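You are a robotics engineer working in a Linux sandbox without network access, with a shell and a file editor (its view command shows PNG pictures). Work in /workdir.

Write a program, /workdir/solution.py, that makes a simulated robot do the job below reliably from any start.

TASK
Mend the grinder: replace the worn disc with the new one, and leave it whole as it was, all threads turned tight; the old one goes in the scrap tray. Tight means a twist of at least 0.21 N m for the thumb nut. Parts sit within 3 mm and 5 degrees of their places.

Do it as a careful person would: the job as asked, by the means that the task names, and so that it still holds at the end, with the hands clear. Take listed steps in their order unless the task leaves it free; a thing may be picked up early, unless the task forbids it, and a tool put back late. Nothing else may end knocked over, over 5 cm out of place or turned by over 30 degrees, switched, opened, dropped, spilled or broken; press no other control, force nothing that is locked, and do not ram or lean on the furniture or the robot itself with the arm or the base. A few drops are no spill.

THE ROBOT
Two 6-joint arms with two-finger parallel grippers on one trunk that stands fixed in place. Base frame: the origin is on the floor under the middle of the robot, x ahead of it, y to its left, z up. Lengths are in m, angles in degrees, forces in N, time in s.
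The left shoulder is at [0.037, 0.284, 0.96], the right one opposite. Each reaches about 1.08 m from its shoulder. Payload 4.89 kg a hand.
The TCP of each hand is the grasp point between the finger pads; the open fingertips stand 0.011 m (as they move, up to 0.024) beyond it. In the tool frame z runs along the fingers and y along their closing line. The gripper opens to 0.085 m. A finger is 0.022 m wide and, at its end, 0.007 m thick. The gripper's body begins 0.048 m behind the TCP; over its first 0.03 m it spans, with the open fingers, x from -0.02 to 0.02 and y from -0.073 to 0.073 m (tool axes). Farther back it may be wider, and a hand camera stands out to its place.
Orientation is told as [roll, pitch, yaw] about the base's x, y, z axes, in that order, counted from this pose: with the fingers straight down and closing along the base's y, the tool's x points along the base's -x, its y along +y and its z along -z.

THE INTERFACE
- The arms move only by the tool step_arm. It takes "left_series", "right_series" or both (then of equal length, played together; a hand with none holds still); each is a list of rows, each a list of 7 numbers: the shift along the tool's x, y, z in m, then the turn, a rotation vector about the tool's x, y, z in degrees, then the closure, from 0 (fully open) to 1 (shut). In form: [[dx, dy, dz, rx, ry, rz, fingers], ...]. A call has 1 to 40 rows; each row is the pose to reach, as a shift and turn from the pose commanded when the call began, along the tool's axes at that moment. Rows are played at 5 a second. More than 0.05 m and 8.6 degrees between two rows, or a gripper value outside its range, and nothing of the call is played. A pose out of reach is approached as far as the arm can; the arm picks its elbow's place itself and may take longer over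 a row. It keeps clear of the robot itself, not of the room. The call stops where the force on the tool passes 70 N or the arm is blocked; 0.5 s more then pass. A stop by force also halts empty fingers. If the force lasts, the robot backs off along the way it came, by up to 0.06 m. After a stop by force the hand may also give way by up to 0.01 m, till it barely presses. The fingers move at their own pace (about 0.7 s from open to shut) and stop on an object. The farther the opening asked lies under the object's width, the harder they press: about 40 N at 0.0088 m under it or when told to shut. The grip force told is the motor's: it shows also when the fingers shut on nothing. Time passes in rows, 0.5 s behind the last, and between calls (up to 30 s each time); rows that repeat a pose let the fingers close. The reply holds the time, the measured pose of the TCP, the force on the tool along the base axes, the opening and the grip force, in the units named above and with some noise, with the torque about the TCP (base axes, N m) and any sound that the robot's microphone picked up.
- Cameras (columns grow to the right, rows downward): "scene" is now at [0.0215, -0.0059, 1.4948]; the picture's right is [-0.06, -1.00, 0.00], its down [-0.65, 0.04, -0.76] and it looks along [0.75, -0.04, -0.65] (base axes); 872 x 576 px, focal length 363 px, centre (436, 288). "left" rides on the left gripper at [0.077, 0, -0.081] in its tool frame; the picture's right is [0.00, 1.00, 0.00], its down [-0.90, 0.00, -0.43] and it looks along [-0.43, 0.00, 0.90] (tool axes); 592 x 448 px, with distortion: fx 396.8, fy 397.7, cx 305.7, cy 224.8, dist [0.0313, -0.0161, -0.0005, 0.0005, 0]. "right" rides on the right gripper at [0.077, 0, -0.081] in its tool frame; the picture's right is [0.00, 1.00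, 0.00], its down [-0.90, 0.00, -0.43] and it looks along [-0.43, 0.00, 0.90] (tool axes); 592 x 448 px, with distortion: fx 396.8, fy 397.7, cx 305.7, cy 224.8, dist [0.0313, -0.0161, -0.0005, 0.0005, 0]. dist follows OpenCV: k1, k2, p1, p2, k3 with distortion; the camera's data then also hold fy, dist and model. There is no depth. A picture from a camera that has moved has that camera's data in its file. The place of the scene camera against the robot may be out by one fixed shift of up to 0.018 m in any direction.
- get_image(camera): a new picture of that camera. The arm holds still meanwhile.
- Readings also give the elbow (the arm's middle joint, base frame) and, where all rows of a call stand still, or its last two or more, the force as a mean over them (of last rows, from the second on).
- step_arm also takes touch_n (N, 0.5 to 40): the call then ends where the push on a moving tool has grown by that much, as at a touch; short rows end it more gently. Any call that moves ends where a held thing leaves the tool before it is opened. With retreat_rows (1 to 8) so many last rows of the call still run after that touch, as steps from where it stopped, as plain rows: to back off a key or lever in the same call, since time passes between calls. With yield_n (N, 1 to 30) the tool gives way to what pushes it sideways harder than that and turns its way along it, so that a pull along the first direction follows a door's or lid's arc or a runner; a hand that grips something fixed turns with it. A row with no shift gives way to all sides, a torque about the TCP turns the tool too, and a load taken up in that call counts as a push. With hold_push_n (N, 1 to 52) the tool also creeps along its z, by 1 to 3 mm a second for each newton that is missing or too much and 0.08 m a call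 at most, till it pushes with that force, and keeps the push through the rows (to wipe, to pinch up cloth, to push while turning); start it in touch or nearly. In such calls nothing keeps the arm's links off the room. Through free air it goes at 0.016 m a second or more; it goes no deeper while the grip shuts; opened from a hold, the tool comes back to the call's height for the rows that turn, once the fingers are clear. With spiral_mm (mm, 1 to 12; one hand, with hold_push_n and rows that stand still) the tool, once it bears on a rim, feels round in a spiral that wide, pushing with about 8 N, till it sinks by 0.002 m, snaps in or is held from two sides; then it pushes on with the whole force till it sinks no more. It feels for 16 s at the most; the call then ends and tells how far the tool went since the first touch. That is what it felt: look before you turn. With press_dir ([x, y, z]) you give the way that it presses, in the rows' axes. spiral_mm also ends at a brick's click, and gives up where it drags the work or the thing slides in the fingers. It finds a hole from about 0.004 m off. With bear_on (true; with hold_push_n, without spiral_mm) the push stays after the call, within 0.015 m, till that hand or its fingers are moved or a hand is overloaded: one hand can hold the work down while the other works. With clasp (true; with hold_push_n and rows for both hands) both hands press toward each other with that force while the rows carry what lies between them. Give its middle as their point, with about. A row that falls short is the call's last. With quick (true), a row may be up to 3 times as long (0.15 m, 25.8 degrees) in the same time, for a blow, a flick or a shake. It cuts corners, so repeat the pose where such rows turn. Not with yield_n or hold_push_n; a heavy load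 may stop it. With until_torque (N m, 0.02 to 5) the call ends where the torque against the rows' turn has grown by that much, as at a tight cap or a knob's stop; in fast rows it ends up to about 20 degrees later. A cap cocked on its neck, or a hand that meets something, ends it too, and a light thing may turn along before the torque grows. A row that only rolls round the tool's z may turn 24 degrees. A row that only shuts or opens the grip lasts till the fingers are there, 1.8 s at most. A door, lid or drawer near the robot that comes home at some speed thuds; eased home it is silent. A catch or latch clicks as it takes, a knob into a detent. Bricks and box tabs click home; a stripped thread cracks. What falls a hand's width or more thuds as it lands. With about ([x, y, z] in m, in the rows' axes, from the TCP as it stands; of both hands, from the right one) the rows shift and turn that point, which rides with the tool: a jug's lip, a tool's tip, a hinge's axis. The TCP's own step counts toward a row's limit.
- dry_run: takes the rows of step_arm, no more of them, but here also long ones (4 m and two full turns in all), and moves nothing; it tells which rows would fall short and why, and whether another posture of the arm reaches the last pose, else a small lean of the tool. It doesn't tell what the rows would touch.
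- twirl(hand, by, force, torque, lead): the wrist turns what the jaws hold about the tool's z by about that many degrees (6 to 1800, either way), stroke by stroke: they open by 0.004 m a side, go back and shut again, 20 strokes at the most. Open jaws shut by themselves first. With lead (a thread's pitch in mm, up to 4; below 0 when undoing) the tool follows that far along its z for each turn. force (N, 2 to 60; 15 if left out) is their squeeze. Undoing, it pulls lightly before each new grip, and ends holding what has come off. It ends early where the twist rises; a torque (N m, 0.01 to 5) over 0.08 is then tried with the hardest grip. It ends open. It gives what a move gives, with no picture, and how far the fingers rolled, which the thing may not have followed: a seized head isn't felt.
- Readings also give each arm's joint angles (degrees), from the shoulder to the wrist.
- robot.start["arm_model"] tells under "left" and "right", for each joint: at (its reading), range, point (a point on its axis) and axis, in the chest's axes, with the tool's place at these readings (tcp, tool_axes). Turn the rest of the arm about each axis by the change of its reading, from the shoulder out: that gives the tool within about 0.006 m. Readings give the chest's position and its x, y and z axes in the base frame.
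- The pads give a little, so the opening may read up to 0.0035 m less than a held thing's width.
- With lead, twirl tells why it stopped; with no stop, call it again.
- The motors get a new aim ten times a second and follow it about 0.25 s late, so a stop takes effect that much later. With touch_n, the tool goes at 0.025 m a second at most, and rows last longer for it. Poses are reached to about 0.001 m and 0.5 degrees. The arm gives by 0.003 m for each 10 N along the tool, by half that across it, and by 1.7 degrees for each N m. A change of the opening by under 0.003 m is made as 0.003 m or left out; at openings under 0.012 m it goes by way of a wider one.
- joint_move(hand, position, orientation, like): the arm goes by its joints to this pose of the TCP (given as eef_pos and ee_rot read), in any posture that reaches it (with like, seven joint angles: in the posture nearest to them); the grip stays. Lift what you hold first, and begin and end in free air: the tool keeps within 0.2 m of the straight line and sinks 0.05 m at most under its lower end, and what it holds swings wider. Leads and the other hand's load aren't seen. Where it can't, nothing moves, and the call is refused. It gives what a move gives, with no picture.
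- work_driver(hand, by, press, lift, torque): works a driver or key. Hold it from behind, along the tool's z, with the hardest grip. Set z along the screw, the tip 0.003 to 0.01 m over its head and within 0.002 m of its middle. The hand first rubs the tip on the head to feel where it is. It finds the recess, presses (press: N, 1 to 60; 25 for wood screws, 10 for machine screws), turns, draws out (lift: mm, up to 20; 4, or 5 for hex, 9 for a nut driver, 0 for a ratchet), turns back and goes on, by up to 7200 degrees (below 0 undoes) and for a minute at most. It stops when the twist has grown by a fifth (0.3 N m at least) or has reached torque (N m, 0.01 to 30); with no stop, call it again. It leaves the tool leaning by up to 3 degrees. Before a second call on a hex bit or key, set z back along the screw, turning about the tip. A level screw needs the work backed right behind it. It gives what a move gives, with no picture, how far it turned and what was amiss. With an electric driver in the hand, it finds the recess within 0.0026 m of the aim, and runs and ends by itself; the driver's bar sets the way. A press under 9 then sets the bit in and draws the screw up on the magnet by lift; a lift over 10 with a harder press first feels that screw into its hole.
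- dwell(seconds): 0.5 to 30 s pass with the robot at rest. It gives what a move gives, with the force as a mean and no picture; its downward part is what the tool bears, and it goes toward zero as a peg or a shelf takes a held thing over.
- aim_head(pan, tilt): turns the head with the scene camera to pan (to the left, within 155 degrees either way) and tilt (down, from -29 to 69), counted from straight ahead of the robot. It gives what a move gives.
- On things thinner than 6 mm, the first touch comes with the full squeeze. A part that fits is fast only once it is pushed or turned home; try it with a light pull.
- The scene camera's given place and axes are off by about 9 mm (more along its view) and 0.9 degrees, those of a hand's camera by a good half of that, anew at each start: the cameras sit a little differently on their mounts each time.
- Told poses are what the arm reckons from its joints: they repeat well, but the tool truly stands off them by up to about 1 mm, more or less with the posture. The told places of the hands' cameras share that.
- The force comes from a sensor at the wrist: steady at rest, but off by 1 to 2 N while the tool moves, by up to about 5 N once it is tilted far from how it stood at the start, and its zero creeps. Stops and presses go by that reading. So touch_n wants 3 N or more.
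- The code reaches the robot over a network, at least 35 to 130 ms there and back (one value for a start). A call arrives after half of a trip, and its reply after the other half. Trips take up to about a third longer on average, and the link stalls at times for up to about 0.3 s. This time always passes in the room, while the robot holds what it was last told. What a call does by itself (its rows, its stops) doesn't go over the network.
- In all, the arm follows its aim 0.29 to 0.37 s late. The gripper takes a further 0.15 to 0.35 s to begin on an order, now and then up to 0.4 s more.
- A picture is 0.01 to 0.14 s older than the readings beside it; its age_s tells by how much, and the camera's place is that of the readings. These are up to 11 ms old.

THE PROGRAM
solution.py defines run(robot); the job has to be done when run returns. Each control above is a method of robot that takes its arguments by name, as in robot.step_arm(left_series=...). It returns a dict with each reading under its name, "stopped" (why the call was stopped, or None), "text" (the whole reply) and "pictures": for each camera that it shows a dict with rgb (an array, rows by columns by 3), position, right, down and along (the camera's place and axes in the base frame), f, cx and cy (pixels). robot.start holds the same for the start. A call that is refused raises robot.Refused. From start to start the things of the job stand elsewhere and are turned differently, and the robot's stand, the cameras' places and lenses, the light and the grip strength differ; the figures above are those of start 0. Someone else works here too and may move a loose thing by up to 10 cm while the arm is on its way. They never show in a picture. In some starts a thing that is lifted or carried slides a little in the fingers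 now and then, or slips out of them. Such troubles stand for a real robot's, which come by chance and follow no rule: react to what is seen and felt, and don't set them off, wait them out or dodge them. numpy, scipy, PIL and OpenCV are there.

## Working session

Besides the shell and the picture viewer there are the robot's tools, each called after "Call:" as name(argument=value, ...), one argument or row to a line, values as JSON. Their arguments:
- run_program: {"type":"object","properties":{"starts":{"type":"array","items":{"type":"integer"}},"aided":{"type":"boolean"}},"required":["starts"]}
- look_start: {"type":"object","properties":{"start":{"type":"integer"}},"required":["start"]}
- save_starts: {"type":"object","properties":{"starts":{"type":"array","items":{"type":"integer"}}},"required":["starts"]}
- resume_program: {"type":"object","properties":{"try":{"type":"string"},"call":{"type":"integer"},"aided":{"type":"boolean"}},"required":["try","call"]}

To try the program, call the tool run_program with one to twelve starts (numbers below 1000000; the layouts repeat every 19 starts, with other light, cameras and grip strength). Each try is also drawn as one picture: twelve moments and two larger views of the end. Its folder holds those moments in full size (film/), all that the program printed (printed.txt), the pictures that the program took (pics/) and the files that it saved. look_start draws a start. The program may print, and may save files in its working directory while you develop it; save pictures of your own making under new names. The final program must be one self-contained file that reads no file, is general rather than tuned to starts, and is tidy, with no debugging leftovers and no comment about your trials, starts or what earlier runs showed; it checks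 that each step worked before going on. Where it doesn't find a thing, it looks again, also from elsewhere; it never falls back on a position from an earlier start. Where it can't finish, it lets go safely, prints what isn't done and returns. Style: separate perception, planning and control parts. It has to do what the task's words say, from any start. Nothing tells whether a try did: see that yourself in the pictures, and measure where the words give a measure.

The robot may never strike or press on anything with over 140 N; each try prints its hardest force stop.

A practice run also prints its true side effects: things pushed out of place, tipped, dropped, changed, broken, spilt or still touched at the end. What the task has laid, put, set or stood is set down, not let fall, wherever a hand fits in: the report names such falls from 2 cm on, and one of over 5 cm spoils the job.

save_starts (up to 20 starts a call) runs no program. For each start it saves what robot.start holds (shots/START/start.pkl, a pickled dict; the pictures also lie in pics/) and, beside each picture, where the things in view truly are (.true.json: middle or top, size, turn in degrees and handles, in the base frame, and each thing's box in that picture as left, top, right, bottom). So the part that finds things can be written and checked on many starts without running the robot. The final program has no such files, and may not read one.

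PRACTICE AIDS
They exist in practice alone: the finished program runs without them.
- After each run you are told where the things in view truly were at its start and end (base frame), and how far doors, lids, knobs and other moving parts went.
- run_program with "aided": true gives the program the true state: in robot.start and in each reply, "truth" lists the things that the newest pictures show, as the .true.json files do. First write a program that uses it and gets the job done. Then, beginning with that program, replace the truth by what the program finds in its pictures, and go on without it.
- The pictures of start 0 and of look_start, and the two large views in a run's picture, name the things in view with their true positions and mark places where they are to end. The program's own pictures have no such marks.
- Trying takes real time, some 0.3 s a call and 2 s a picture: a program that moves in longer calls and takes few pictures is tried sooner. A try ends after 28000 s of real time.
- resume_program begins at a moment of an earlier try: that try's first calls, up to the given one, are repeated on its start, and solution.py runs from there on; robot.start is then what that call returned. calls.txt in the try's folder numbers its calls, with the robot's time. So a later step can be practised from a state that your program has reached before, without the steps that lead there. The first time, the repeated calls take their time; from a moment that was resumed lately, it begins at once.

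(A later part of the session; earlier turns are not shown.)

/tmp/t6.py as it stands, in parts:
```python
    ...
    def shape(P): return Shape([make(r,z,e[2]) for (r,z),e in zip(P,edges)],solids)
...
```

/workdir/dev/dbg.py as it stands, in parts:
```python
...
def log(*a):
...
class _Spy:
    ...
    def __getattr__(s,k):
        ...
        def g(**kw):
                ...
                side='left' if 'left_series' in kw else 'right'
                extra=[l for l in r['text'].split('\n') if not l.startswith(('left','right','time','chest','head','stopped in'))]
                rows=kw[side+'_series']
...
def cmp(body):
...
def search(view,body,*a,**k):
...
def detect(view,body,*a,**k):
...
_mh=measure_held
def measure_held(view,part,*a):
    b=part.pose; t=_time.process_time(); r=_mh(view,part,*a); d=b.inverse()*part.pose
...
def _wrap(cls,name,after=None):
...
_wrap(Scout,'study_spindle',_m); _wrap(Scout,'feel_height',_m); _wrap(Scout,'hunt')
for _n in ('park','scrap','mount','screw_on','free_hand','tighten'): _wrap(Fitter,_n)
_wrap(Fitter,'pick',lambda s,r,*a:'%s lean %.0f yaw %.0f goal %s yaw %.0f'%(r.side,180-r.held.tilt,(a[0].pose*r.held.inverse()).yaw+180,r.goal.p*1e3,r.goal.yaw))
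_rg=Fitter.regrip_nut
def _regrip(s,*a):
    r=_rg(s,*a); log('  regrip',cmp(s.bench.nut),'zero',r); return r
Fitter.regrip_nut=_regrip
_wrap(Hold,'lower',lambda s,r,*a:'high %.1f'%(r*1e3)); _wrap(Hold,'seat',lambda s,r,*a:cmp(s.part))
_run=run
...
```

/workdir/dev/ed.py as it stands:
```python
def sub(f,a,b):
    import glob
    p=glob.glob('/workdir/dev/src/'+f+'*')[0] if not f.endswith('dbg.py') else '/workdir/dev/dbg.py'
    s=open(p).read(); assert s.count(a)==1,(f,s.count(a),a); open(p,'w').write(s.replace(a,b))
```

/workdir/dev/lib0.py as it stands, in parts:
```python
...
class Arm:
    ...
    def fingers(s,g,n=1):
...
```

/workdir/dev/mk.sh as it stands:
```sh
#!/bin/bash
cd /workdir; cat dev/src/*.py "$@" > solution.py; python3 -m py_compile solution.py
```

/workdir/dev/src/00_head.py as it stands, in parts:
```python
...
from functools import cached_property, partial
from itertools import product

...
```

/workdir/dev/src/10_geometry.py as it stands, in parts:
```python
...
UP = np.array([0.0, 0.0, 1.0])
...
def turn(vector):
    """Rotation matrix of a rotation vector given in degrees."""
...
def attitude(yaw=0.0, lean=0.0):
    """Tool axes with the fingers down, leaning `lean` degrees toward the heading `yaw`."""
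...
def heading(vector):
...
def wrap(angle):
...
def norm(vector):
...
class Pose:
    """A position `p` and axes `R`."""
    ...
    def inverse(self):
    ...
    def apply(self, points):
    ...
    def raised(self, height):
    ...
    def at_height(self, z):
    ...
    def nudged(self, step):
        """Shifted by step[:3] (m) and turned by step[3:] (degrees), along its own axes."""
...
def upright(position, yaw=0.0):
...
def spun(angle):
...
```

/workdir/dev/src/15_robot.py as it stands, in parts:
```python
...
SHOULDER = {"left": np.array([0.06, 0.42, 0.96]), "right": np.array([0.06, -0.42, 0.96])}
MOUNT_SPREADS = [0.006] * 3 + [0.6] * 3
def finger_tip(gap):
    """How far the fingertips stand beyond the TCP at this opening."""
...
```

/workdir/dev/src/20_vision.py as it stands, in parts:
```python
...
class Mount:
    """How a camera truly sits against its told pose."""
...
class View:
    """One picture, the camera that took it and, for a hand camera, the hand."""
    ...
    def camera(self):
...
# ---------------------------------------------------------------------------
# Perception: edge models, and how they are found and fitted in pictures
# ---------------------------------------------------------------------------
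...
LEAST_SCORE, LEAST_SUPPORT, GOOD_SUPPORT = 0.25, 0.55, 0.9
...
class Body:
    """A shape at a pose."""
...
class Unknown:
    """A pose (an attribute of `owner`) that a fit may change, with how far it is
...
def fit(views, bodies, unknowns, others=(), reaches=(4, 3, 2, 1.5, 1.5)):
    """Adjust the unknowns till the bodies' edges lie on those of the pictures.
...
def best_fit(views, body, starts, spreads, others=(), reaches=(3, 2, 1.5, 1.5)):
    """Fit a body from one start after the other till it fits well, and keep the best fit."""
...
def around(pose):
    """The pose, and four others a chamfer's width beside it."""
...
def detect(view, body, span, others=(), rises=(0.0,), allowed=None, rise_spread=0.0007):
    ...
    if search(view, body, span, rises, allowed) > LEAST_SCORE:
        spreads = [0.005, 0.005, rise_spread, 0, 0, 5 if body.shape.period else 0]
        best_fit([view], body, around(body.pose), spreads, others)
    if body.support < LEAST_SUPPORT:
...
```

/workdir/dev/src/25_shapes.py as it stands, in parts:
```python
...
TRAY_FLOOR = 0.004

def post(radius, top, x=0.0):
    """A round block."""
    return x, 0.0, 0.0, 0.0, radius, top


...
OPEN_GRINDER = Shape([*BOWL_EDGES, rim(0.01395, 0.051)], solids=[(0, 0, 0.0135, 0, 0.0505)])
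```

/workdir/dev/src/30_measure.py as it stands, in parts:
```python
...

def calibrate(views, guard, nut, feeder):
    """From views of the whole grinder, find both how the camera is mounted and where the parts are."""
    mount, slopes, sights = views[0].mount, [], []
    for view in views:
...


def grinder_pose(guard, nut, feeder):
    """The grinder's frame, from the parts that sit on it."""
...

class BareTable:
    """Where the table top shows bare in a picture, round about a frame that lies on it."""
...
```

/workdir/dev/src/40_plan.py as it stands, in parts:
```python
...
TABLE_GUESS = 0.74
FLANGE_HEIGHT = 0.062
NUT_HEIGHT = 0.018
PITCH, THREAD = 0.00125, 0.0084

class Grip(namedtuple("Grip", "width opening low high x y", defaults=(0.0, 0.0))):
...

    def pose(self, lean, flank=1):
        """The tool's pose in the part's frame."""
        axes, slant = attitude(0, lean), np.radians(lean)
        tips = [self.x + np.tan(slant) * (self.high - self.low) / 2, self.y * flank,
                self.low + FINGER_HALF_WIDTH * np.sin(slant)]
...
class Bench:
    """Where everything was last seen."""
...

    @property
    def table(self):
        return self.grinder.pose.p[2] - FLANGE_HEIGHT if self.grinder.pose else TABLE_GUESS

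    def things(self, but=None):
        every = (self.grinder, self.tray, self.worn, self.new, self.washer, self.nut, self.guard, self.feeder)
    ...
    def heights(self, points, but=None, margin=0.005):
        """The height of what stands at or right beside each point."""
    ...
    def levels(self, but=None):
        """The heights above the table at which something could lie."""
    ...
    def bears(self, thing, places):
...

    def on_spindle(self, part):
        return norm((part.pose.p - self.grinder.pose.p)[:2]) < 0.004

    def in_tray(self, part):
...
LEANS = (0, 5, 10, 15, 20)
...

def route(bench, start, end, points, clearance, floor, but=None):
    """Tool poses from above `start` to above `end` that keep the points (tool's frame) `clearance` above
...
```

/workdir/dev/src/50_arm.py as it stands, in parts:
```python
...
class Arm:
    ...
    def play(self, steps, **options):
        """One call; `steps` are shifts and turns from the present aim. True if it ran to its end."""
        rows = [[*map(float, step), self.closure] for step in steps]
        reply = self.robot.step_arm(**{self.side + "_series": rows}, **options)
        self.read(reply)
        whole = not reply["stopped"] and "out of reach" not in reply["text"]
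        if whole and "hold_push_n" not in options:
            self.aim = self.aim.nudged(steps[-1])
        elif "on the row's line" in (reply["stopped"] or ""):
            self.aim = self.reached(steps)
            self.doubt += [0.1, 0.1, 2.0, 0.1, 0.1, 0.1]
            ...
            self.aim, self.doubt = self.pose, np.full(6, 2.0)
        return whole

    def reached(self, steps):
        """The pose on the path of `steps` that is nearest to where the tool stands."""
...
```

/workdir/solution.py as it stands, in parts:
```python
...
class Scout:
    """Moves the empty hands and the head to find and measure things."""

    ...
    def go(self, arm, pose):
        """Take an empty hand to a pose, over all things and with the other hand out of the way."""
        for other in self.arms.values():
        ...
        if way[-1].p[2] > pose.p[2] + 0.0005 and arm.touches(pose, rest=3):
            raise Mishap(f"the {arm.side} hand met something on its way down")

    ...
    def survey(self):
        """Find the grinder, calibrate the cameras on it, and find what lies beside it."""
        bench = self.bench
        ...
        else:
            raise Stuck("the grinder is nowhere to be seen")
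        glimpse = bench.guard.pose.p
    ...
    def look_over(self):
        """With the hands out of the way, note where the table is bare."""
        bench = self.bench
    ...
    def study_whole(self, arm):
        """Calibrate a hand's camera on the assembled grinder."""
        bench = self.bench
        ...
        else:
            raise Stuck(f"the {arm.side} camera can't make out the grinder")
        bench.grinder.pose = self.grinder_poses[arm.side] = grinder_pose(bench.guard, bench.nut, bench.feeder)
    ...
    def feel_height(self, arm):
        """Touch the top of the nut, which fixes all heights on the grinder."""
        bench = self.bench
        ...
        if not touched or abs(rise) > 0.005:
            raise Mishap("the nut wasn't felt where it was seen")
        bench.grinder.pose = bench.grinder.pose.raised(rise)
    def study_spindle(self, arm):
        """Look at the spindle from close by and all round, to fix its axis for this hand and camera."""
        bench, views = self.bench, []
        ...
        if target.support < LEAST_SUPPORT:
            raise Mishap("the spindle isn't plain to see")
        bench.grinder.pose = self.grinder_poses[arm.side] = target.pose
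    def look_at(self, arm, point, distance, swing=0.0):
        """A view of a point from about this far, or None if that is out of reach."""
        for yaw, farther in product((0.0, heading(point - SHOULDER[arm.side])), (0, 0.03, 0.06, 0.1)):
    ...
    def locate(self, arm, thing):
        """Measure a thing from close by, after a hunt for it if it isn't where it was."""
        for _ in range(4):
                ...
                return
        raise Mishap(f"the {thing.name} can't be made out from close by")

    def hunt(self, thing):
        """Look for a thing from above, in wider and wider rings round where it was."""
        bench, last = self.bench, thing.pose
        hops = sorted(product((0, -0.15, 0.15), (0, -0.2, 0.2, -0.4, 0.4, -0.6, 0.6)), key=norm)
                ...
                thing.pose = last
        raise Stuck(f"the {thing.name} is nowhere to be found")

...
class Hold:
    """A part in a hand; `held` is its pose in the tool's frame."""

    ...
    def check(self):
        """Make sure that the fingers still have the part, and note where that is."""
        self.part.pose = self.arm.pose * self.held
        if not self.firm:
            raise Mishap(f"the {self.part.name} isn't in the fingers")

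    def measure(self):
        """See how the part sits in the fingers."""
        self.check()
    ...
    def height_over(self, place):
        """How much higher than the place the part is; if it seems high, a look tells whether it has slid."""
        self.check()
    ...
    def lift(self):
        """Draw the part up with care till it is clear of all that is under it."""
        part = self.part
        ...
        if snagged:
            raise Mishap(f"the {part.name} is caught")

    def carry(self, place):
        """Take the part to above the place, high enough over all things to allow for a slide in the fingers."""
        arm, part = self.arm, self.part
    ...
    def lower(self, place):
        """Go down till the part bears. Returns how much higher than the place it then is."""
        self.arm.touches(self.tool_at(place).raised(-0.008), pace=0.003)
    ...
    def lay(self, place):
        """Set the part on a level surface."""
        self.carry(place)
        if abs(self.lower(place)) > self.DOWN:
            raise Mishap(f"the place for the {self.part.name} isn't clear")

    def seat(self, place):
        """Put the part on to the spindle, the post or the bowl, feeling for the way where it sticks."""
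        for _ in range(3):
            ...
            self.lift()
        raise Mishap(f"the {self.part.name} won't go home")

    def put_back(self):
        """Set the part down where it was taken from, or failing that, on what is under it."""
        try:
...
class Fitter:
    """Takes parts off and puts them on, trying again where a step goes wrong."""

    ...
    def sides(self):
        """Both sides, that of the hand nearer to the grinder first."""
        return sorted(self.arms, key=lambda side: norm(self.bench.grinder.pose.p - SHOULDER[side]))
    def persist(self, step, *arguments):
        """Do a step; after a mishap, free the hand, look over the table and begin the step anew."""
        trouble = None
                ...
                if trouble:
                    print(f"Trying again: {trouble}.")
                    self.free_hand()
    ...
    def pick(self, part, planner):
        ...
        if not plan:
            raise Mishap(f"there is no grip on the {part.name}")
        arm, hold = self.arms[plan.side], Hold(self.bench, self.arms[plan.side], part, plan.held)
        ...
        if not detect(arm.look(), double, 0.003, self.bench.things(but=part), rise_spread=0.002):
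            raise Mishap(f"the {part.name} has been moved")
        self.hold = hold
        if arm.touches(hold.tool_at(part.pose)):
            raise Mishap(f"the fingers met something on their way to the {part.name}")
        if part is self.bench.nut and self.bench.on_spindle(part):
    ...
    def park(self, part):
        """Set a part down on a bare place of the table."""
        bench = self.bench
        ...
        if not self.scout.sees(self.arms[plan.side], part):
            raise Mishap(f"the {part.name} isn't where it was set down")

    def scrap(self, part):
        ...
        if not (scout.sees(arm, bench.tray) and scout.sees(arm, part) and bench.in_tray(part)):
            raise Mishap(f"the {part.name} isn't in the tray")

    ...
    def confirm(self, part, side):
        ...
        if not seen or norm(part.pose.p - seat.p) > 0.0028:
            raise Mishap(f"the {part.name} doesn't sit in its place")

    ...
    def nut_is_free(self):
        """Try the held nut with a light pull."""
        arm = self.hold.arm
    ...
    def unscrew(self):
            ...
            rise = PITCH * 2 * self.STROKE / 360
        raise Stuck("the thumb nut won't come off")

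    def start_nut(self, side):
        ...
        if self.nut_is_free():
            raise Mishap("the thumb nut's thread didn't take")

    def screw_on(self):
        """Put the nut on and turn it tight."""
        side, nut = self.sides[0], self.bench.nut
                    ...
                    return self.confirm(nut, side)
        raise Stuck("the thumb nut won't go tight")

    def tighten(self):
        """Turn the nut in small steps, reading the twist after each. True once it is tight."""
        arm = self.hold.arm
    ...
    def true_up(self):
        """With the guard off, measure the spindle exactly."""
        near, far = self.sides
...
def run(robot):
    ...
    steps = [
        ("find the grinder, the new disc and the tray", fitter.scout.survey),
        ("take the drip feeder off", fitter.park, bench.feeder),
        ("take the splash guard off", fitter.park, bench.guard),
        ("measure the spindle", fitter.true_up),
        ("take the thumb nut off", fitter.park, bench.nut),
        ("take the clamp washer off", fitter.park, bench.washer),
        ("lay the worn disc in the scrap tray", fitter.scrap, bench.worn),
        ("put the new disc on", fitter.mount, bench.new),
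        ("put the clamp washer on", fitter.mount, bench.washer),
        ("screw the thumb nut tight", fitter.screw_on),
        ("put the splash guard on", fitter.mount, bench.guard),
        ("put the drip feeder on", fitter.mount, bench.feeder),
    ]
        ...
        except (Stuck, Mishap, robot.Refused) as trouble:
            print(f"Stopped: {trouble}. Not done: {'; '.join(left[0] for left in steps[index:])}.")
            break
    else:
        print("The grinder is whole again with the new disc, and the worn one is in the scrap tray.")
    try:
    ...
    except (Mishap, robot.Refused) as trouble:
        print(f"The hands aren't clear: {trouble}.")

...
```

```bash
cd /workdir && python3 - <<'E'
import sys; sys.path.insert(0,'dev')
from ed import sub
sub('50','''        """One call; `steps` are shifts and turns from the present aim. True if it ran to its end."""
''','''        """One call; `steps` are shifts and turns from the present aim.
        True if it ran to its end and the reach wasn't short by much."""
''')
sub('50','''        whole = not reply["stopped"] and "out of reach" not in reply["text"]
        if whole and "hold_push_n" not in options:
            self.aim = self.aim.nudged(steps[-1])
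        elif "on the row's line" in (reply["stopped"] or ""):
''','''        goal, stopped = self.aim.nudged(steps[-1]), reply["stopped"] or ""
        if not (stopped or "out of reach" in reply["text"] or "hold_push_n" in options):
            self.aim = goal
        elif "on the row's line" in stopped:
''')
sub('50','''        return whole

''','''        return not stopped and norm(goal.p - self.aim.p) < 0.015

''')
sub('20','''        spreads = [0.005, 0.005, rise_spread, 0, 0, 5 if body.shape.period else 0]
''','''        spreads = [0.005, 0.005, rise_spread, *((0.5, 1, 5) if body.shape.period else (0, 0, 0))]
''')
sub('30','''class BareTable:''','''def measure_askew(views, body, others):
    """Fit a body that may sit high or tilted to views from several sides. True if it could be made out."""
    before, starts = body.pose, around(body.pose)
    for view in views:
        body.pose = upright(before.p, before.yaw)
        search(view, body, 0.012, rises=np.arange(-0.012, 0.046, 0.003))
        starts.append(body.pose)
    starts += [start * spun(way) * Pose(R=turn([0, tilt, 0])) * spun(-way)
               for tilt in (8, 16, 24) for way in range(0, 360, 45) for start in starts[-len(views):]]
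    best_fit(views, body, starts, [0.005] * 3 + [5, 5, 5 * bool(body.shape.period)], others, (8, 5, 3, 2, 1.5))
    if body.support < LEAST_SUPPORT:
        body.pose = before
    return body.support >= LEAST_SUPPORT


class BareTable:''')
sub('40','''    def on_spindle(self, part):
        return norm((part.pose.p - self.grinder.pose.p)[:2]) < 0.004
''','''    def over_seat(self, part, within=0.005):
        return norm((part.pose.p - self.grinder.pose.apply(part.seat.p))[:2]) < within
''')
E
cat > dev/src/60_skills.py <<'E'
# ---------------------------------------------------------------------------
# Control: getting about and looking
# ---------------------------------------------------------------------------

class Scout:
    """Moves the empty hands and the head to find and measure things."""

    WHOLE_VIEWS = ((0, 0, 0.27), (-45, 10, 0.26), (-70, 30, 0.24), (0, 38, 0.24), (70, 30, 0.24),
                   (45, 10, 0.26), (0, 15, 0.22))
    CLOSE_VIEWS = ((0, 0.0), (-70, 0.0), (-135, 0.0), (-60, 0.06), (0, 0.07), (65, 0.0), (120, 0.0), (60, 0.04))

    def __init__(self, robot, bench):
        self.robot, self.bench = robot, bench
        self.arms = {side: Arm(robot, side) for side in ("left", "right")}
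        self.head_mount = Mount()
        self.grinder_poses = {}

    def nearer_arm(self, point):
        return min(self.arms.values(), key=lambda arm: norm(point - SHOULDER[arm.side]))

    def go(self, arm, pose):
        """Take an empty hand to a pose, over all things and with the other hand out of the way."""
        for other in self.arms.values():
            if other is not arm and pose is not arm.home:
                self.go_home(other)
        way = route(self.bench, arm.aim, pose, hand_underside(arm.gap), 0.02, 0.07)
        arm.travel(*way, rest=3)
        if way[-1].p[2] > pose.p[2] + 0.0005 and arm.touches(pose, rest=3):
            raise Mishap(f"the {arm.side} hand met something on its way down")

    def go_home(self, arm):
        if norm(arm.aim.p - arm.home.p) > 0.01:
            self.go(arm, arm.home)

    def look_round(self, pan=0, tilt=45):
        self.robot.aim_head(pan=pan, tilt=tilt)
        return View(self.robot.get_image(camera="scene")["pictures"]["scene"], self.head_mount)

    def look_over(self):
        """With the hands out of the way, note where the table is bare."""
        bench = self.bench
        for arm in self.arms.values():
            self.go_home(arm)
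        scene = self.look_round()
        if bench.grinder.pose:
            bench.bare_table = BareTable(scene, bench.grinder.pose.at_height(bench.table))
        return scene

    def look_at(self, arm, point, distance, swing=0.0):
        """A view of a point from about this far, or None if that is out of reach."""
        for yaw, farther in product((0.0, heading(point - SHOULDER[arm.side])), (0, 0.03, 0.06, 0.1)):
            pose = viewpoint(arm.side, point, distance + farther, yaw + swing)
            if pose and headroom(self.bench, pose, hand_underside(arm.gap), margin=0.015) > 0.015:
                self.go(arm, pose)
                return arm.look()
        return None

    def close_views(self, arm, thing):
        """Views of a thing from close by, from one side after the other."""
        size = np.abs(thing.shape.points).max(axis=0)
        point, inward = thing.pose.p + UP * size[2], -55 if arm.side == "left" else 55
        for swing in (0, inward, -inward):
            if view := self.look_at(arm, point, 0.14 + size[:2].max(), swing):
                yield view

    def survey(self):
        """Find the grinder, calibrate the cameras on it, and find what lies beside it."""
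        bench = self.bench
        for arm in self.arms.values():
            arm.open()
            arm.travel(arm.home)
        for pan, tilt in ((0, 45), (25, 40), (-25, 40), (0, 58)):
            scene = self.look_round(pan, tilt)
            bench.guard.pose = Pose([0.8, 0, TABLE_GUESS + FLANGE_HEIGHT])
            if detect(scene, bench.guard, 0.4, rise_spread=0.02):
                break
        else:
            raise Stuck("the grinder is nowhere to be seen")
        glimpse = bench.guard.pose.p
        for side in sorted(self.arms, key=lambda side: -norm(glimpse - SHOULDER[side])):
            self.study_whole(self.arms[side])
        for part in (bench.worn, bench.washer):
            part.pose = bench.grinder.pose * part.seat
        self.head_mount.error *= Pose(scene.camera.R.T @ (bench.guard.pose.p - glimpse))
        scene = self.look_over()
        for thing in (bench.new, bench.tray):
            thing.pose = bench.grinder.pose.at_height(bench.table)
            if search(scene, thing, 0.6, allowed=partial(bench.bears, thing)) < 2 * LEAST_SCORE:
                self.hunt(thing)

    def study_whole(self, arm):
        """Calibrate a hand's camera on the assembled grinder."""
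        bench = self.bench
        for swing in (0, 15, -15):
            first = self.overlook(arm, swing, 0, 0.3)
            if first and detect(first, bench.guard, 0.1, rises=np.linspace(-0.04, 0.04, 11), rise_spread=0.01):
                views = [self.overlook(arm, yaw + swing, *rest) for yaw, *rest in self.WHOLE_VIEWS]
                if calibrate(arm.mount, list(filter(None, views)), bench.guard, bench.nut, bench.feeder):
                    break
        else:
            raise Stuck(f"the {arm.side} camera can't make out the grinder")
        bench.grinder.pose = self.grinder_poses[arm.side] = grinder_pose(bench.guard, bench.nut, bench.feeder)
        arm.travel(arm.home)

    def overlook(self, arm, yaw, lean, distance):
        """A view of the assembled grinder with the fingers higher than the feeder, or None if out of reach."""
        guard = self.bench.guard.pose.p
        pose = viewpoint(arm.side, guard + [0.025, 0, 0.057], distance, yaw, lean)
        pose = pose and pose.at_height(max(pose.p[2], guard[2] + 0.165))
        if not (pose and reaches(arm.side, pose)):
            return None
        arm.travel(pose, rest=3)
        return arm.look()

    def feel_height(self, arm):
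        """Touch the top of the nut, which fixes all heights on the grinder."""
        bench = self.bench
        top = bench.grinder.pose.p + UP * (bench.nut.seat.p[2] + bench.nut.height + finger_tip(0))
        self.go(arm, Pose(top + UP * 0.025, attitude()))
        arm.shut()
        touched = arm.touches(arm.aim.at_height(top[2] - 0.008), force=3.0, pace=0.003)
        rise = arm.pose.p[2] - top[2]
        arm.travel(arm.aim.raised(0.02))
        if not touched or abs(rise) > 0.006:
            raise Mishap("the nut wasn't felt where it was seen")
        bench.grinder.pose = bench.grinder.pose.raised(rise)

    def study_spindle(self, arm):
        """Look at the spindle from close by and all round, to fix its axis for this hand and camera."""
        bench, views = self.bench, []
        target = Body(OPEN_GRINDER, bench.grinder.pose)
        arm.open(0.07)
        for yaw, rise in self.CLOSE_VIEWS:
            poses = (Pose(target.pose.p + UP * (0.09 + rise), attitude(yaw, lean)) for lean in LEANS)
            if pose := next((pose for pose in poses if reaches(arm.side, pose)), None):
                self.go(arm, pose)
                views.append(arm.look())
        if len(views) < 3:
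            return
        if not recalibrate(arm.mount, views, target):
            raise Mishap("the spindle isn't plain to see")
        bench.grinder.pose = self.grinder_poses[arm.side] = target.pose

    def sees(self, arm, thing):
        """Look closely at where a thing should lie, if need be from two sides. True if it is there."""
        return any(detect(view, thing, 0.025, self.bench.things(but=thing))
                   for view in islice(self.close_views(arm, thing), 2))

    def examine(self, arm, thing):
        """Measure from three sides a thing that may sit high or askew. True if it is there."""
        views = list(self.close_views(arm, thing))
        return bool(views) and measure_askew(views, thing, self.bench.things(but=thing))

    def locate(self, arm, thing):
        """Measure a thing from close by, after a hunt for it if it isn't where it was."""
        for _ in range(4):
            before = thing.pose.p
            if not (self.sees(arm, thing) or self.examine(arm, thing)):
                self.hunt(thing)
            elif norm(thing.pose.p - before) < 0.015:
                return
        raise Mishap(f"the {thing.name} can't be made out from close by")

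    def hunt(self, thing):
        """Look for a thing from above, in wider and wider rings round where it was.
        If it lies flat nowhere, examine the places that looked most like it."""
        bench, last, doubtful = self.bench, thing.pose, []
        for place in hunting_places(bench, last.p):
            if view := self.look_at(self.nearer_arm(place), place, 0.32):
                thing.pose = upright(place, last.yaw)
                score = search(view, thing, 0.16, bench.levels(but=thing), partial(bench.bears, thing))
                doubtful.append((score, thing.pose))
                if (score > LEAST_SCORE and detect(view, thing, 0.002, bench.things(but=thing))
                        and self.sees(self.nearer_arm(thing.pose.p), thing)):
                    return
                thing.pose = last
        for _, thing.pose in sorted(doubtful, key=lambda find: -find[0])[:4]:
            if self.examine(self.nearer_arm(thing.pose.p), thing):
                return
        thing.pose = last
        raise Stuck(f"the {thing.name} is nowhere to be found")


# ---------------------------------------------------------------------------
# Control: a part in the hand
# ---------------------------------------------------------------------------

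class Hold:
    """A part in a hand; `held` is its pose in the tool's frame."""

    HOME, NEARLY_HOME, DOWN = 0.0018, 0.003, 0.006

    def __init__(self, bench, arm, part, held):
        self.bench, self.arm, self.part, self.held = bench, arm, part, held
        self.origin = part.pose

    @property
    def firm(self):
        width = self.part.grip.width
        return self.arm.closure == 1 and max(width - 0.0045, 0.0015) < self.arm.gap < width + 0.0025

    def check(self):
        """Make sure that the fingers still have the part, and note where that is."""
        self.part.pose = self.arm.pose * self.held
        if not self.firm:
            raise Mishap(f"the {self.part.name} isn't in the fingers")

    def measure(self):
        """See how the part sits in the fingers."""
        self.check()
        view = self.arm.look()
        self.part.pose = view.tool * self.held
        measure_held(view, self.part)
        self.held = view.tool.inverse() * self.part.pose

    def tool_at(self, place):
        return place * self.held.inverse()

    def height_over(self, place):
        """How much higher than the place the part is; if it seems high, a look tells whether it has slid."""
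        self.check()
        if self.part.pose.p[2] - place.p[2] > self.HOME:
            self.measure()
        return self.part.pose.p[2] - place.p[2]

    def lift(self):
        """Draw the part up with care till it is clear of all that is under it."""
        part = self.part
        under = self.bench.heights(part.pose.apply(part.underside), but=part).max()
        snagged = self.arm.touches(self.arm.aim.raised(max(under - part.pose.p[2], 0) + 0.008), force=12.0)
        self.check()
        if snagged:
            raise Mishap(f"the {part.name} is caught")

    def carry(self, place):
        """Take the part to above the place, high enough over all things to allow for a slide in the fingers."""
        arm, part = self.arm, self.part
        points = np.vstack([hand_underside(arm.gap), self.held.apply(part.underside)])
        try:
            arm.travel(*route(self.bench, arm.aim, self.tool_at(place), points, 0.035, 0.045, but=part))
            self.measure()
            arm.travel(self.tool_at(place.at_height(part.pose.p[2])), rest=3)
        finally:
            self.check()

    def lower(self, place):
        """Go down till the part bears. Returns how much higher than the place it then is."""
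        self.arm.touches(self.tool_at(place).raised(-0.008), pace=0.003)
        return self.height_over(place)

    def lay(self, place):
        """Set the part on a level surface."""
        self.carry(place)
        if abs(self.lower(place)) > self.DOWN:
            raise Mishap(f"the place for the {self.part.name} isn't clear")

    def seat(self, place):
        """Put the part on to the spindle, the post or the bowl, feeling for the way where it sticks."""
        for _ in range(3):
            self.carry(place)
            high, before = self.lower(place), np.inf
            while self.HOME < high < before - 0.001:
                self.arm.feel_for_hole()
                high, before = self.height_over(place), high
            if high <= self.NEARLY_HOME:
                return
            self.lift()
        raise Mishap(f"the {self.part.name} won't go home")

    def release(self):
        """Open the fingers and draw them up off the part."""
        self.arm.open(self.part.grip.opening)
        self.arm.travel(self.arm.aim.raised(self.part.grip.depth + 0.02), rest=0)

    def put_back(self):
        """Set the part down where it was taken from, or failing that, on what is under it."""
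        try:
            if norm((self.part.pose.p - self.origin.p)[:2]) > 0.005:
                self.lift()
                (self.seat if self.origin.p[2] > self.bench.table + 0.01 else self.lay)(self.origin)
                return
        except Mishap as mishap:
            print(f"It can't be put back: {mishap}.")
        if self.firm:
            self.arm.touches(self.arm.aim.at_height(self.bench.table))
            self.part.pose = self.arm.pose * self.held

    def abandon(self):
        """After a mishap, set down what is still held, and open the fingers."""
        arm, part = self.arm, self.part
        if self.firm:
            self.put_back()
        if arm.closure == 1 and not self.firm and self.bench.over_seat(part, within=0.02):
            part.pose = self.bench.grinder.pose * part.seat
        self.release()
        arm.roll(-arm.wrist)


# ---------------------------------------------------------------------------
# Control: the thread
# ---------------------------------------------------------------------------

class Thread:
    """Turns the thumb nut on the spindle, stroke by stroke; `seat` is where the nut sits when tight."""

    STROKE, LAST_STROKE = 288, 200
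    TIGHT, TIGHT_ENOUGH = 0.32, 0.25

    def __init__(self, hold, seat):
        self.hold, self.arm, self.nut, self.seat = hold, hold.arm, hold.part, seat

    def regrip(self, wrist):
        """Let go of the nut, turn the wrist to this angle, see how high the nut is, and take it again.
        Returns the twist that is read with open fingers."""
        hold, arm, nut = self.hold, self.arm, self.nut
        arm.open(nut.grip.opening)
        arm.roll(wrist - arm.wrist)
        hold.held = nut.grip.pose(0).inverse()
        nut.pose = upright([*self.seat.p[:2], max(nut.pose.p[2], self.seat.p[2])], arm.aim.yaw + 180)
        arm.travel(hold.tool_at(nut.pose))
        zero = arm.twist
        fit([arm.look()], [nut], [Unknown(nut, [0.0003, 0.0003, 0.002, 0, 0, 0])], reaches=(5, 3, 2, 1.5))
        height = nut.pose.p[2]
        arm.shut()
        hold.check()
        nut.pose = nut.pose.at_height(height)
        return zero

    def stroke(self, angle, **options):
        """Take a new grip and turn the nut (above 0: on). True if the whole stroke was made."""
        self.regrip(-angle / 2)
        whole = self.arm.roll(angle, PITCH, **options)
        self.nut.pose = self.nut.pose.raised(-PITCH * (self.arm.wrist + angle / 2) / 360)
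        return whole

    def is_free(self):
        """Try the held nut with a light pull."""
        return not self.arm.touches(self.arm.aim.raised(0.005), force=6.0, pace=0.0025)

    def unscrew(self):
        """Turn the nut off; it stays in the fingers."""
        for _ in range(18):
            self.stroke(-self.STROKE)
            if self.is_free():
                self.arm.roll(-self.arm.wrist)
                return
        raise Stuck("the thumb nut won't come off")

    def start(self):
        """Turn the nut, which rests on the spindle's end, about the spindle till its thread has taken."""
        arm, axis = self.arm, Pose(self.seat.p)
        arm.move(*(axis * upright(-UP * (0.001 + PITCH * turned / 360), -turned) * axis.inverse() * arm.aim
                   for turned in np.arange(0, self.STROKE / 2 - arm.wrist, 8)))
        self.hold.check()
        if self.is_free():
            raise Mishap("the thumb nut's thread didn't take")

    def screw_down(self):
        """Run the nut down, slowly where it is nearly home, and turn it tight."""
        for _ in range(24):
            far = self.nut.pose.p[2] - self.seat.p[2] > 0.002
            angle, pace = (self.STROKE, 24) if far else (self.LAST_STROKE, 5)
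            if not self.stroke(angle, pace=pace, until_torque=0.12) and self.tighten():
                return
        raise Stuck("the thumb nut won't go tight")

    def tighten(self):
        """Turn the nut in small steps, reading the twist after each. True once it is tight."""
        zero, most = self.regrip(-60.0), 0.0
        for _ in range(50):
            self.arm.roll(1.2 if most > 0.08 else 2.5, PITCH)
            most = max(most, self.arm.twist - zero)
            if most > self.TIGHT:
                break
        print(f"The thumb nut took a twist of {most:.2f} N m.")
        return most > self.TIGHT_ENOUGH


# ---------------------------------------------------------------------------
# Control: the steps of the job
# ---------------------------------------------------------------------------

class Fitter:
    """Takes parts off and puts them on, trying again where a step goes wrong."""

    TRIES = 6

    def __init__(self, robot):
        self.bench = Bench()
        self.scout = Scout(robot, self.bench)
        self.arms = self.scout.arms
        self.hold = None

    @property
    def sides(self):
        """Both sides, that of the hand nearer to the grinder first."""
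        return sorted(self.arms, key=lambda side: norm(self.bench.grinder.pose.p - SHOULDER[side]))

    def seat_of(self, part, side):
        """The part's place on the grinder, as this hand has measured it."""
        return self.scout.grinder_poses[side] * part.seat

    def persist(self, step, *arguments):
        """Do a step; after a mishap, free the hand, look over the table and begin the step anew."""
        trouble = None
        for _ in range(self.TRIES):
            try:
                if trouble:
                    print(f"Trying again: {trouble}.")
                    self.free_hand()
                    self.scout.look_over()
                return step(*arguments)
            except Mishap as mishap:
                trouble = mishap
        raise Stuck(str(trouble))

    def free_hand(self):
        hold, self.hold = self.hold, None
        if hold:
            hold.abandon()

    def let_go(self):
        hold, self.hold = self.hold, None
        hold.release()

    def choose(self, part, planner):
        """Find the part, and the best plan that `planner` gives for either hand, or None."""
        sides = self.sides[:1] if part is self.bench.nut else self.sides
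        measured = []
        while True:
            plan = min(filter(None, map(planner, sides)), default=None,
                       key=lambda plan: plan.cost + 4 * (plan.side != sides[0]))
            arm = self.arms[plan.side] if plan else self.scout.nearer_arm(part.pose.p)
            if arm in measured:
                return plan
            self.scout.locate(arm, part)
            measured.append(arm)

    def pick(self, part, plan):
        """Take up a part as planned."""
        if not plan:
            raise Mishap(f"there is no grip on the {part.name}")
        bench, arm = self.bench, self.arms[plan.side]
        hold = Hold(bench, arm, part, plan.held)
        arm.open(part.grip.opening)
        self.scout.go(arm, hold.tool_at(part.pose * Pose(UP * (part.grip.depth + 0.012))))
        if not is_there(arm.look(), part, bench.things(but=part)):
            raise Mishap(f"the {part.name} has been moved")
        self.hold = hold
        if arm.touches(hold.tool_at(part.pose)):
            raise Mishap(f"the fingers met something on their way to the {part.name}")
        if part is bench.nut and bench.over_seat(part):
            Thread(hold, self.seat_of(part, arm.side)).unscrew()
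        else:
            arm.shut()
        hold.measure()
        hold.lift()

    def fetch(self, part, planner):
        """Take up a part, after parking it anew if no grip serves both here and there. Returns the plan."""
        plan = self.choose(part, planner)
        if not plan:
            self.park(part)
            plan = self.choose(part, planner)
        self.pick(part, plan)
        return plan

    def park(self, part):
        """Set a part down on a bare place of the table."""
        bench = self.bench

        def planner(side):
            place = parking_place(bench, side, part)
            return place and plan_grip(bench, side, part, place)

        plan = self.choose(part, planner)
        self.pick(part, plan)
        self.hold.lay(plan.goal)
        part.pose = upright(part.pose.p, part.pose.yaw).at_height(bench.table)
        self.let_go()
        if not self.scout.sees(self.arms[plan.side], part):
            raise Mishap(f"the {part.name} isn't where it was set down")

    def scrap(self, part):
        """See to it that a part lies in the scrap tray."""
        bench, scout = self.bench, self.scout
        arm = scout.nearer_arm(bench.tray.pose.p)
        scout.locate(arm, bench.tray)
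        if bench.in_tray(part) and scout.sees(arm, part) and bench.in_tray(part):
            return
        plan = self.fetch(part, lambda side: plan_grip(bench, side, part, bench.tray.pose.raised(TRAY_FLOOR)))
        self.hold.lay(plan.goal)
        part.pose = upright(part.pose.p).at_height(plan.goal.p[2])
        self.let_go()
        if not (scout.sees(arm, bench.tray) and scout.sees(arm, part) and bench.in_tray(part)):
            raise Mishap(f"the {part.name} isn't in the tray")

    def sits_in_place(self, part, side):
        """Look from three sides whether a part sits in its place."""
        seat = self.seat_of(part, side) * part.sag
        return (self.scout.examine(self.arms[side], part)
                and norm(part.pose.p - seat.p) < 0.0028 and (seat.inverse() * part.pose).tilt < 4)

    def mount(self, part):
        """See to it that a part sits in its place on the grinder."""
        if self.bench.over_seat(part) and self.sits_in_place(part, self.sides[0]):
            return
        plan = self.fetch(part, lambda side: plan_grip(self.bench, side, part, self.seat_of(part, side)))
        self.hold.seat(plan.goal)
        self.let_go()
        if not self.sits_in_place(part, plan.side):
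            raise Mishap(f"the {part.name} doesn't sit in its place")

    def screw_on(self):
        """Put the nut on and turn it tight."""
        side, nut = self.sides[0], self.bench.nut
        seat = self.seat_of(nut, side)
        plan = self.fetch(nut, lambda side: plan_grip(self.bench, side, nut, seat.raised(THREAD), (0,), 90.0))
        self.hold.seat(plan.goal)
        thread = Thread(self.hold, seat)
        thread.start()
        thread.screw_down()
        self.let_go()
        if not self.sits_in_place(nut, side):
            raise Mishap("the thumb nut doesn't sit in its place")

    def true_up(self):
        """With the guard off, measure the spindle exactly."""
        near, far = self.sides
        self.scout.feel_height(self.arms[near])
        for side in (far, near):
            self.scout.study_spindle(self.arms[side])
        for part in (self.bench.worn, self.bench.washer, self.bench.nut):
            part.pose = self.seat_of(part, near)

    def stand_clear(self):
        self.free_hand()
        for arm in self.arms.values():
            self.scout.go_home(arm)


# ---------------------------------------------------------------------------
# The job
# ---------------------------------------------------------------------------

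def run(robot):
    fitter = Fitter(robot)
    bench = fitter.bench
    steps = [
        ("find the grinder, the new disc and the tray", fitter.scout.survey),
        ("take the drip feeder off", fitter.park, bench.feeder),
        ("take the splash guard off", fitter.park, bench.guard),
        ("measure the spindle", fitter.true_up),
        ("take the thumb nut off", fitter.park, bench.nut),
        ("take the clamp washer off", fitter.park, bench.washer),
        ("lay the worn disc in the scrap tray", fitter.scrap, bench.worn),
        ("put the new disc on", fitter.mount, bench.new),
        ("put the clamp washer on", fitter.mount, bench.washer),
        ("screw the thumb nut tight", fitter.screw_on),
        ("put the splash guard on", fitter.mount, bench.guard),
        ("put the drip feeder on", fitter.mount, bench.feeder),
        ("make sure that the worn disc is still in the tray", fitter.scrap, bench.worn),
    ]
    for index, (_, *step) in enumerate(steps):
        try:
            fitter.persist(*step)
        except (Stuck, robot.Refused) as trouble:
            print(f"Stopped: {trouble}. Not done: {'; '.join(left[0] for left in steps[index:])}.")
            break
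    else:
        print("The grinder is whole again with the new disc, and the worn one is in the scrap tray.")
    try:
        fitter.stand_clear()
    except (Mishap, robot.Refused) as trouble:
        print(f"The hands aren't clear: {trouble}.")
E
python3 - <<'E'
import sys; sys.path.insert(0,'/workdir/dev')
from ed import sub
sub('00','import product','import islice, product')
sub('40','''NUT_HEIGHT = 0.018
''','')
sub('40','''    def pose(self, lean, flank=1):''','''    @property
    def depth(self):
        return self.high - self.low

    def pose(self, lean, flank=1):''')
sub('40','''np.tan(slant) * (self.high - self.low) / 2''','''np.tan(slant) * self.depth / 2''')
sub('40','''def route(bench''','''def hunting_places(bench, last):
    """Places on the table to look at for a lost thing, the nearest to where it was first."""
    hops = sorted(product((0, -0.15, 0.15), (0, -0.2, 0.2, -0.4, 0.4, -0.6, 0.6)), key=norm)
    places = np.array([[*(last[:2] + hop), bench.table] for hop in hops])
    x, y, _ = bench.grinder.pose.inverse().apply(places).T
    return places[(np.abs(x) < 0.22) & (np.abs(y) < 0.7)]


def route(bench''')
sub('30','''def calibrate(views, guard, nut, feeder):''','''def calibrate(mount, views, guard, nut, feeder):''')
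sub('30','''    mount, slopes, sights = views[0].mount, [], []''','''    slopes, sights = [], []''')
sub('30','''def grinder_pose(''','''def recalibrate(mount, views, target):
    """Refine the camera's mount, and the level place of a target whose height is known."""
    fit(views, [target], [Unknown(mount, np.divide(MOUNT_SPREADS, 3), "error"),
                          Unknown(target, [0.002, 0.002, 0, 0, 0, 0])], reaches=(7, 5, 4, 3, 2, 1.5, 1.5))
    return target.support > LEAST_SUPPORT


def grinder_pose(''')
sub('30','''def measure_held(''','''def is_there(view, body, others):
    """Whether a body shows where it was measured."""
    return detect(view, Body(body.shape, body.pose, body.name), 0.003, others, rise_spread=0.002)


def measure_held(''')
sub('25','''def post(radius, top, x=0.0):
    """A round block."""
    return x, 0.0, 0.0, 0.0, radius, top
''','''def round_block(radius, top):
    return 0.0, 0.0, 0.0, 0.0, radius, top
''')
p='/workdir/dev/src/25_shapes.py'; s=open(p).read().replace('post(0','round_block(0'); open(p,'w').write(s)
sub('dbg.py','''for _n in ('park','scrap','mount','screw_on','free_hand','tighten'): _wrap(Fitter,_n)
_wrap(Fitter,'pick',lambda s,r,*a:'%s lean %.0f yaw %.0f goal %s yaw %.0f'%(r.side,180-r.held.tilt,(a[0].pose*r.held.inverse()).yaw+180,r.goal.p*1e3,r.goal.yaw))
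_rg=Fitter.regrip_nut
def _regrip(s,*a):
    r=_rg(s,*a); log('  regrip',cmp(s.bench.nut),'zero',r); return r
Fitter.regrip_nut=_regrip
''','''for _n in ('park','scrap','mount','screw_on','free_hand'): _wrap(Fitter,_n)
_wrap(Thread,'tighten'); _wrap(Hold,'put_back')
_wrap(Fitter,'sits_in_place',lambda s,r,part,side:'%s off %s'%(r,(part.pose.p-(s.seat_of(part,side)*part.sag).p)*1e3))
_wrap(Fitter,'choose',lambda s,r,*a:r and '%s lean %.0f yaw %.0f goal %s yaw %.0f'%(r.side,180-r.held.tilt,wrap((a[0].pose*r.held.inverse()).yaw+180),r.goal.p*1e3,r.goal.yaw))
_rg=Thread.regrip
def _regrip(s,*a):
    r=_rg(s,*a); log('  regrip',cmp(s.nut),'zero',r); return r
Thread.regrip=_regrip
_ma=measure_askew
def measure_askew(views,body,*a):
    t=_time.process_time(); r=_ma(views,body,*a); log('  askew v%d'%views[0].n,r,cmp(body),len(views),'%.1fs'%(_time.process_time()-t)); return r
''')
sub('dbg.py',"""if not l.startswith(('left','right','time','chest','head','stopped in'))]""","""if not l.startswith(('left_','right_','left joints','right joints','time','chest','head','stopped in'))]""")
E
dev/mk.sh dev/dbg.py; cat /tmp/t2.py | head -30
```

```text
exec(open('dev/core.py').read().replace('__file__','"/workdir/dev/core.py"'))
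import time,sys
sys.path.insert(0,'dev'); from mont import mont
np.set_printoptions(precision=1,suppress=True)
ims=[]
for s in (0,2,7,9,10):
    b=Bench(); sc=loadview(f'runs/008_start{s}/scene.pkl',Mount())
    T={t['name']:t for t in sc.truth}
    b.guard.pose=Pose([.8,0,.802]); t=time.time(); ok=detect(sc,b.guard,0.4,rise_spread=0.02); g=b.guard.pose.p
    print(s,'scene',ok,g*1e3,'%.2f'%b.guard.support,T['splash guard']['centre'],'%.1fs'%(time.time()-t))
    for side in ('left','right'):
        m=Mount(); vs=[loadview(f,m) for f in sorted(glob.glob(f'runs/008_start{s}/{side}?.pkl'))]
        t=time.time(); b.guard.pose=Pose(g)
        ok1=detect(vs[0],b.guard,0.1,rises=np.linspace(-0.04,0.04,11),rise_spread=0.01)
        ok=calibrate(vs,b.guard,b.nut,b.feeder); G=grinder_pose(b.guard,b.nut,b.feeder)
        print('   ',side,len(vs),ok1,ok,G.p*1e3,'%.2f'%G.yaw,m.error.p*1e3,'%.2f %.2f %.2f'%(b.guard.support,b.nut.support,b.feeder.support),'%.1fs'%(time.time()-t))
    b.grinder.pose=G; sc.mount.error=Pose(sc.told.R.T@(b.guard.pose.p-g)); tb=G.raised(-FLANGE_HEIGHT)
    b.bare_table=BareTable(sc,tb)
    for th in (b.new,b.tray):
        th.pose=tb; t=time.time(); ok=round(search(sc,th,0.6),2); print('   ',th.name,ok,th.pose.p*1e3,'%.0f %.2f'%(th.pose.yaw,th.support),T.get(th.name,{}).get('centre'),'%.1fs'%(time.time()-t))
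    im=cv2.cvtColor(np.uint8(np.clip(b.bare_table.distances*6+60*(b.bare_table.distances>0),0,255)),cv2.COLOR_GRAY2BGR); im=cv2.resize(im,None,fx=2.5,fy=2.5)
    sides=sorted(SHOULDER,key=lambda k:norm(G.p-SHOULDER[k]))
    for p in (b.worn,b.washer): p.pose=G*p.seat
    for p in (b.feeder,b.guard,b.nut,b.washer):
        for side in sides:
            pl=parking_place(b,side,p); plan=pl and plan_grip(b,side,p,pl)
            if plan: break
        print('      park',p.name,side,plan and (plan.goal.p*1e3,'lean %.0f'%(180-(plan.start*plan.held.inverse()).tilt),'%.0f %.0f'%(plan.start.yaw,plan.goal.yaw)))
        if plan:
            p.pose=plan.goal; c=(tb.inverse().apply(p.pose.p)[:2]+BareTable.HALF)/0.002; cv2.circle(im,(int(c[1]),int(c[0])),int(p.radius/0.002),(0,0,255),2)
```

```bash
cd /workdir; ls; ls dev dev/src runs; wc -l dev/src/*; cat dev/mk.sh
```

```text
__pycache__
dev
pics
runs
shots
solution.py
start0
dev:
MM.pkl
core.py
data.py
dbg.py
dims.py
e1.py
e10.py
e11.py
e12.py
e2.py
e3.py
e4.py
e5.py
e6.py
e7.py
e8.py
e9.py
ed.py
geo.py
h.py
held.py
lg.sh
lib0.py
mis.sh
mk.sh
mont.py
rz.py
seat.py
src
src_old
x1.py

dev/src:
00_head.py
10_geometry.py
15_robot.py
20_vision.py
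25_shapes.py
30_measure.py
40_plan.py
50_arm.py
60_skills.py

runs:
018_start0
018_start2
019_start0
019_start2
020_start1
020_start3
020_start4
020_start5
020_start6
020_start7
021_start10
021_start11
021_start12
021_start13
021_start14
021_start15
021_start16
021_start17
021_start5
021_start6
021_start8
021_start9
022_start11
022_start12
022_start16
022_start18
022_start19
022_start20
022_start22
022_start23
022_start24
022_start26
022_start6
022_start9
023_start0
   11 dev/src/00_head.py
   80 dev/src/10_geometry.py
   17 dev/src/15_robot.py
  380 dev/src/20_vision.py
   53 dev/src/25_shapes.py
  103 dev/src/30_measure.py
  224 dev/src/40_plan.py
  116 dev/src/50_arm.py
  575 dev/src/60_skills.py
 1559 total
#!/bin/bash
cd /workdir; cat dev/src/*.py "$@" > solution.py; python3 -m py_compile solution.py
```

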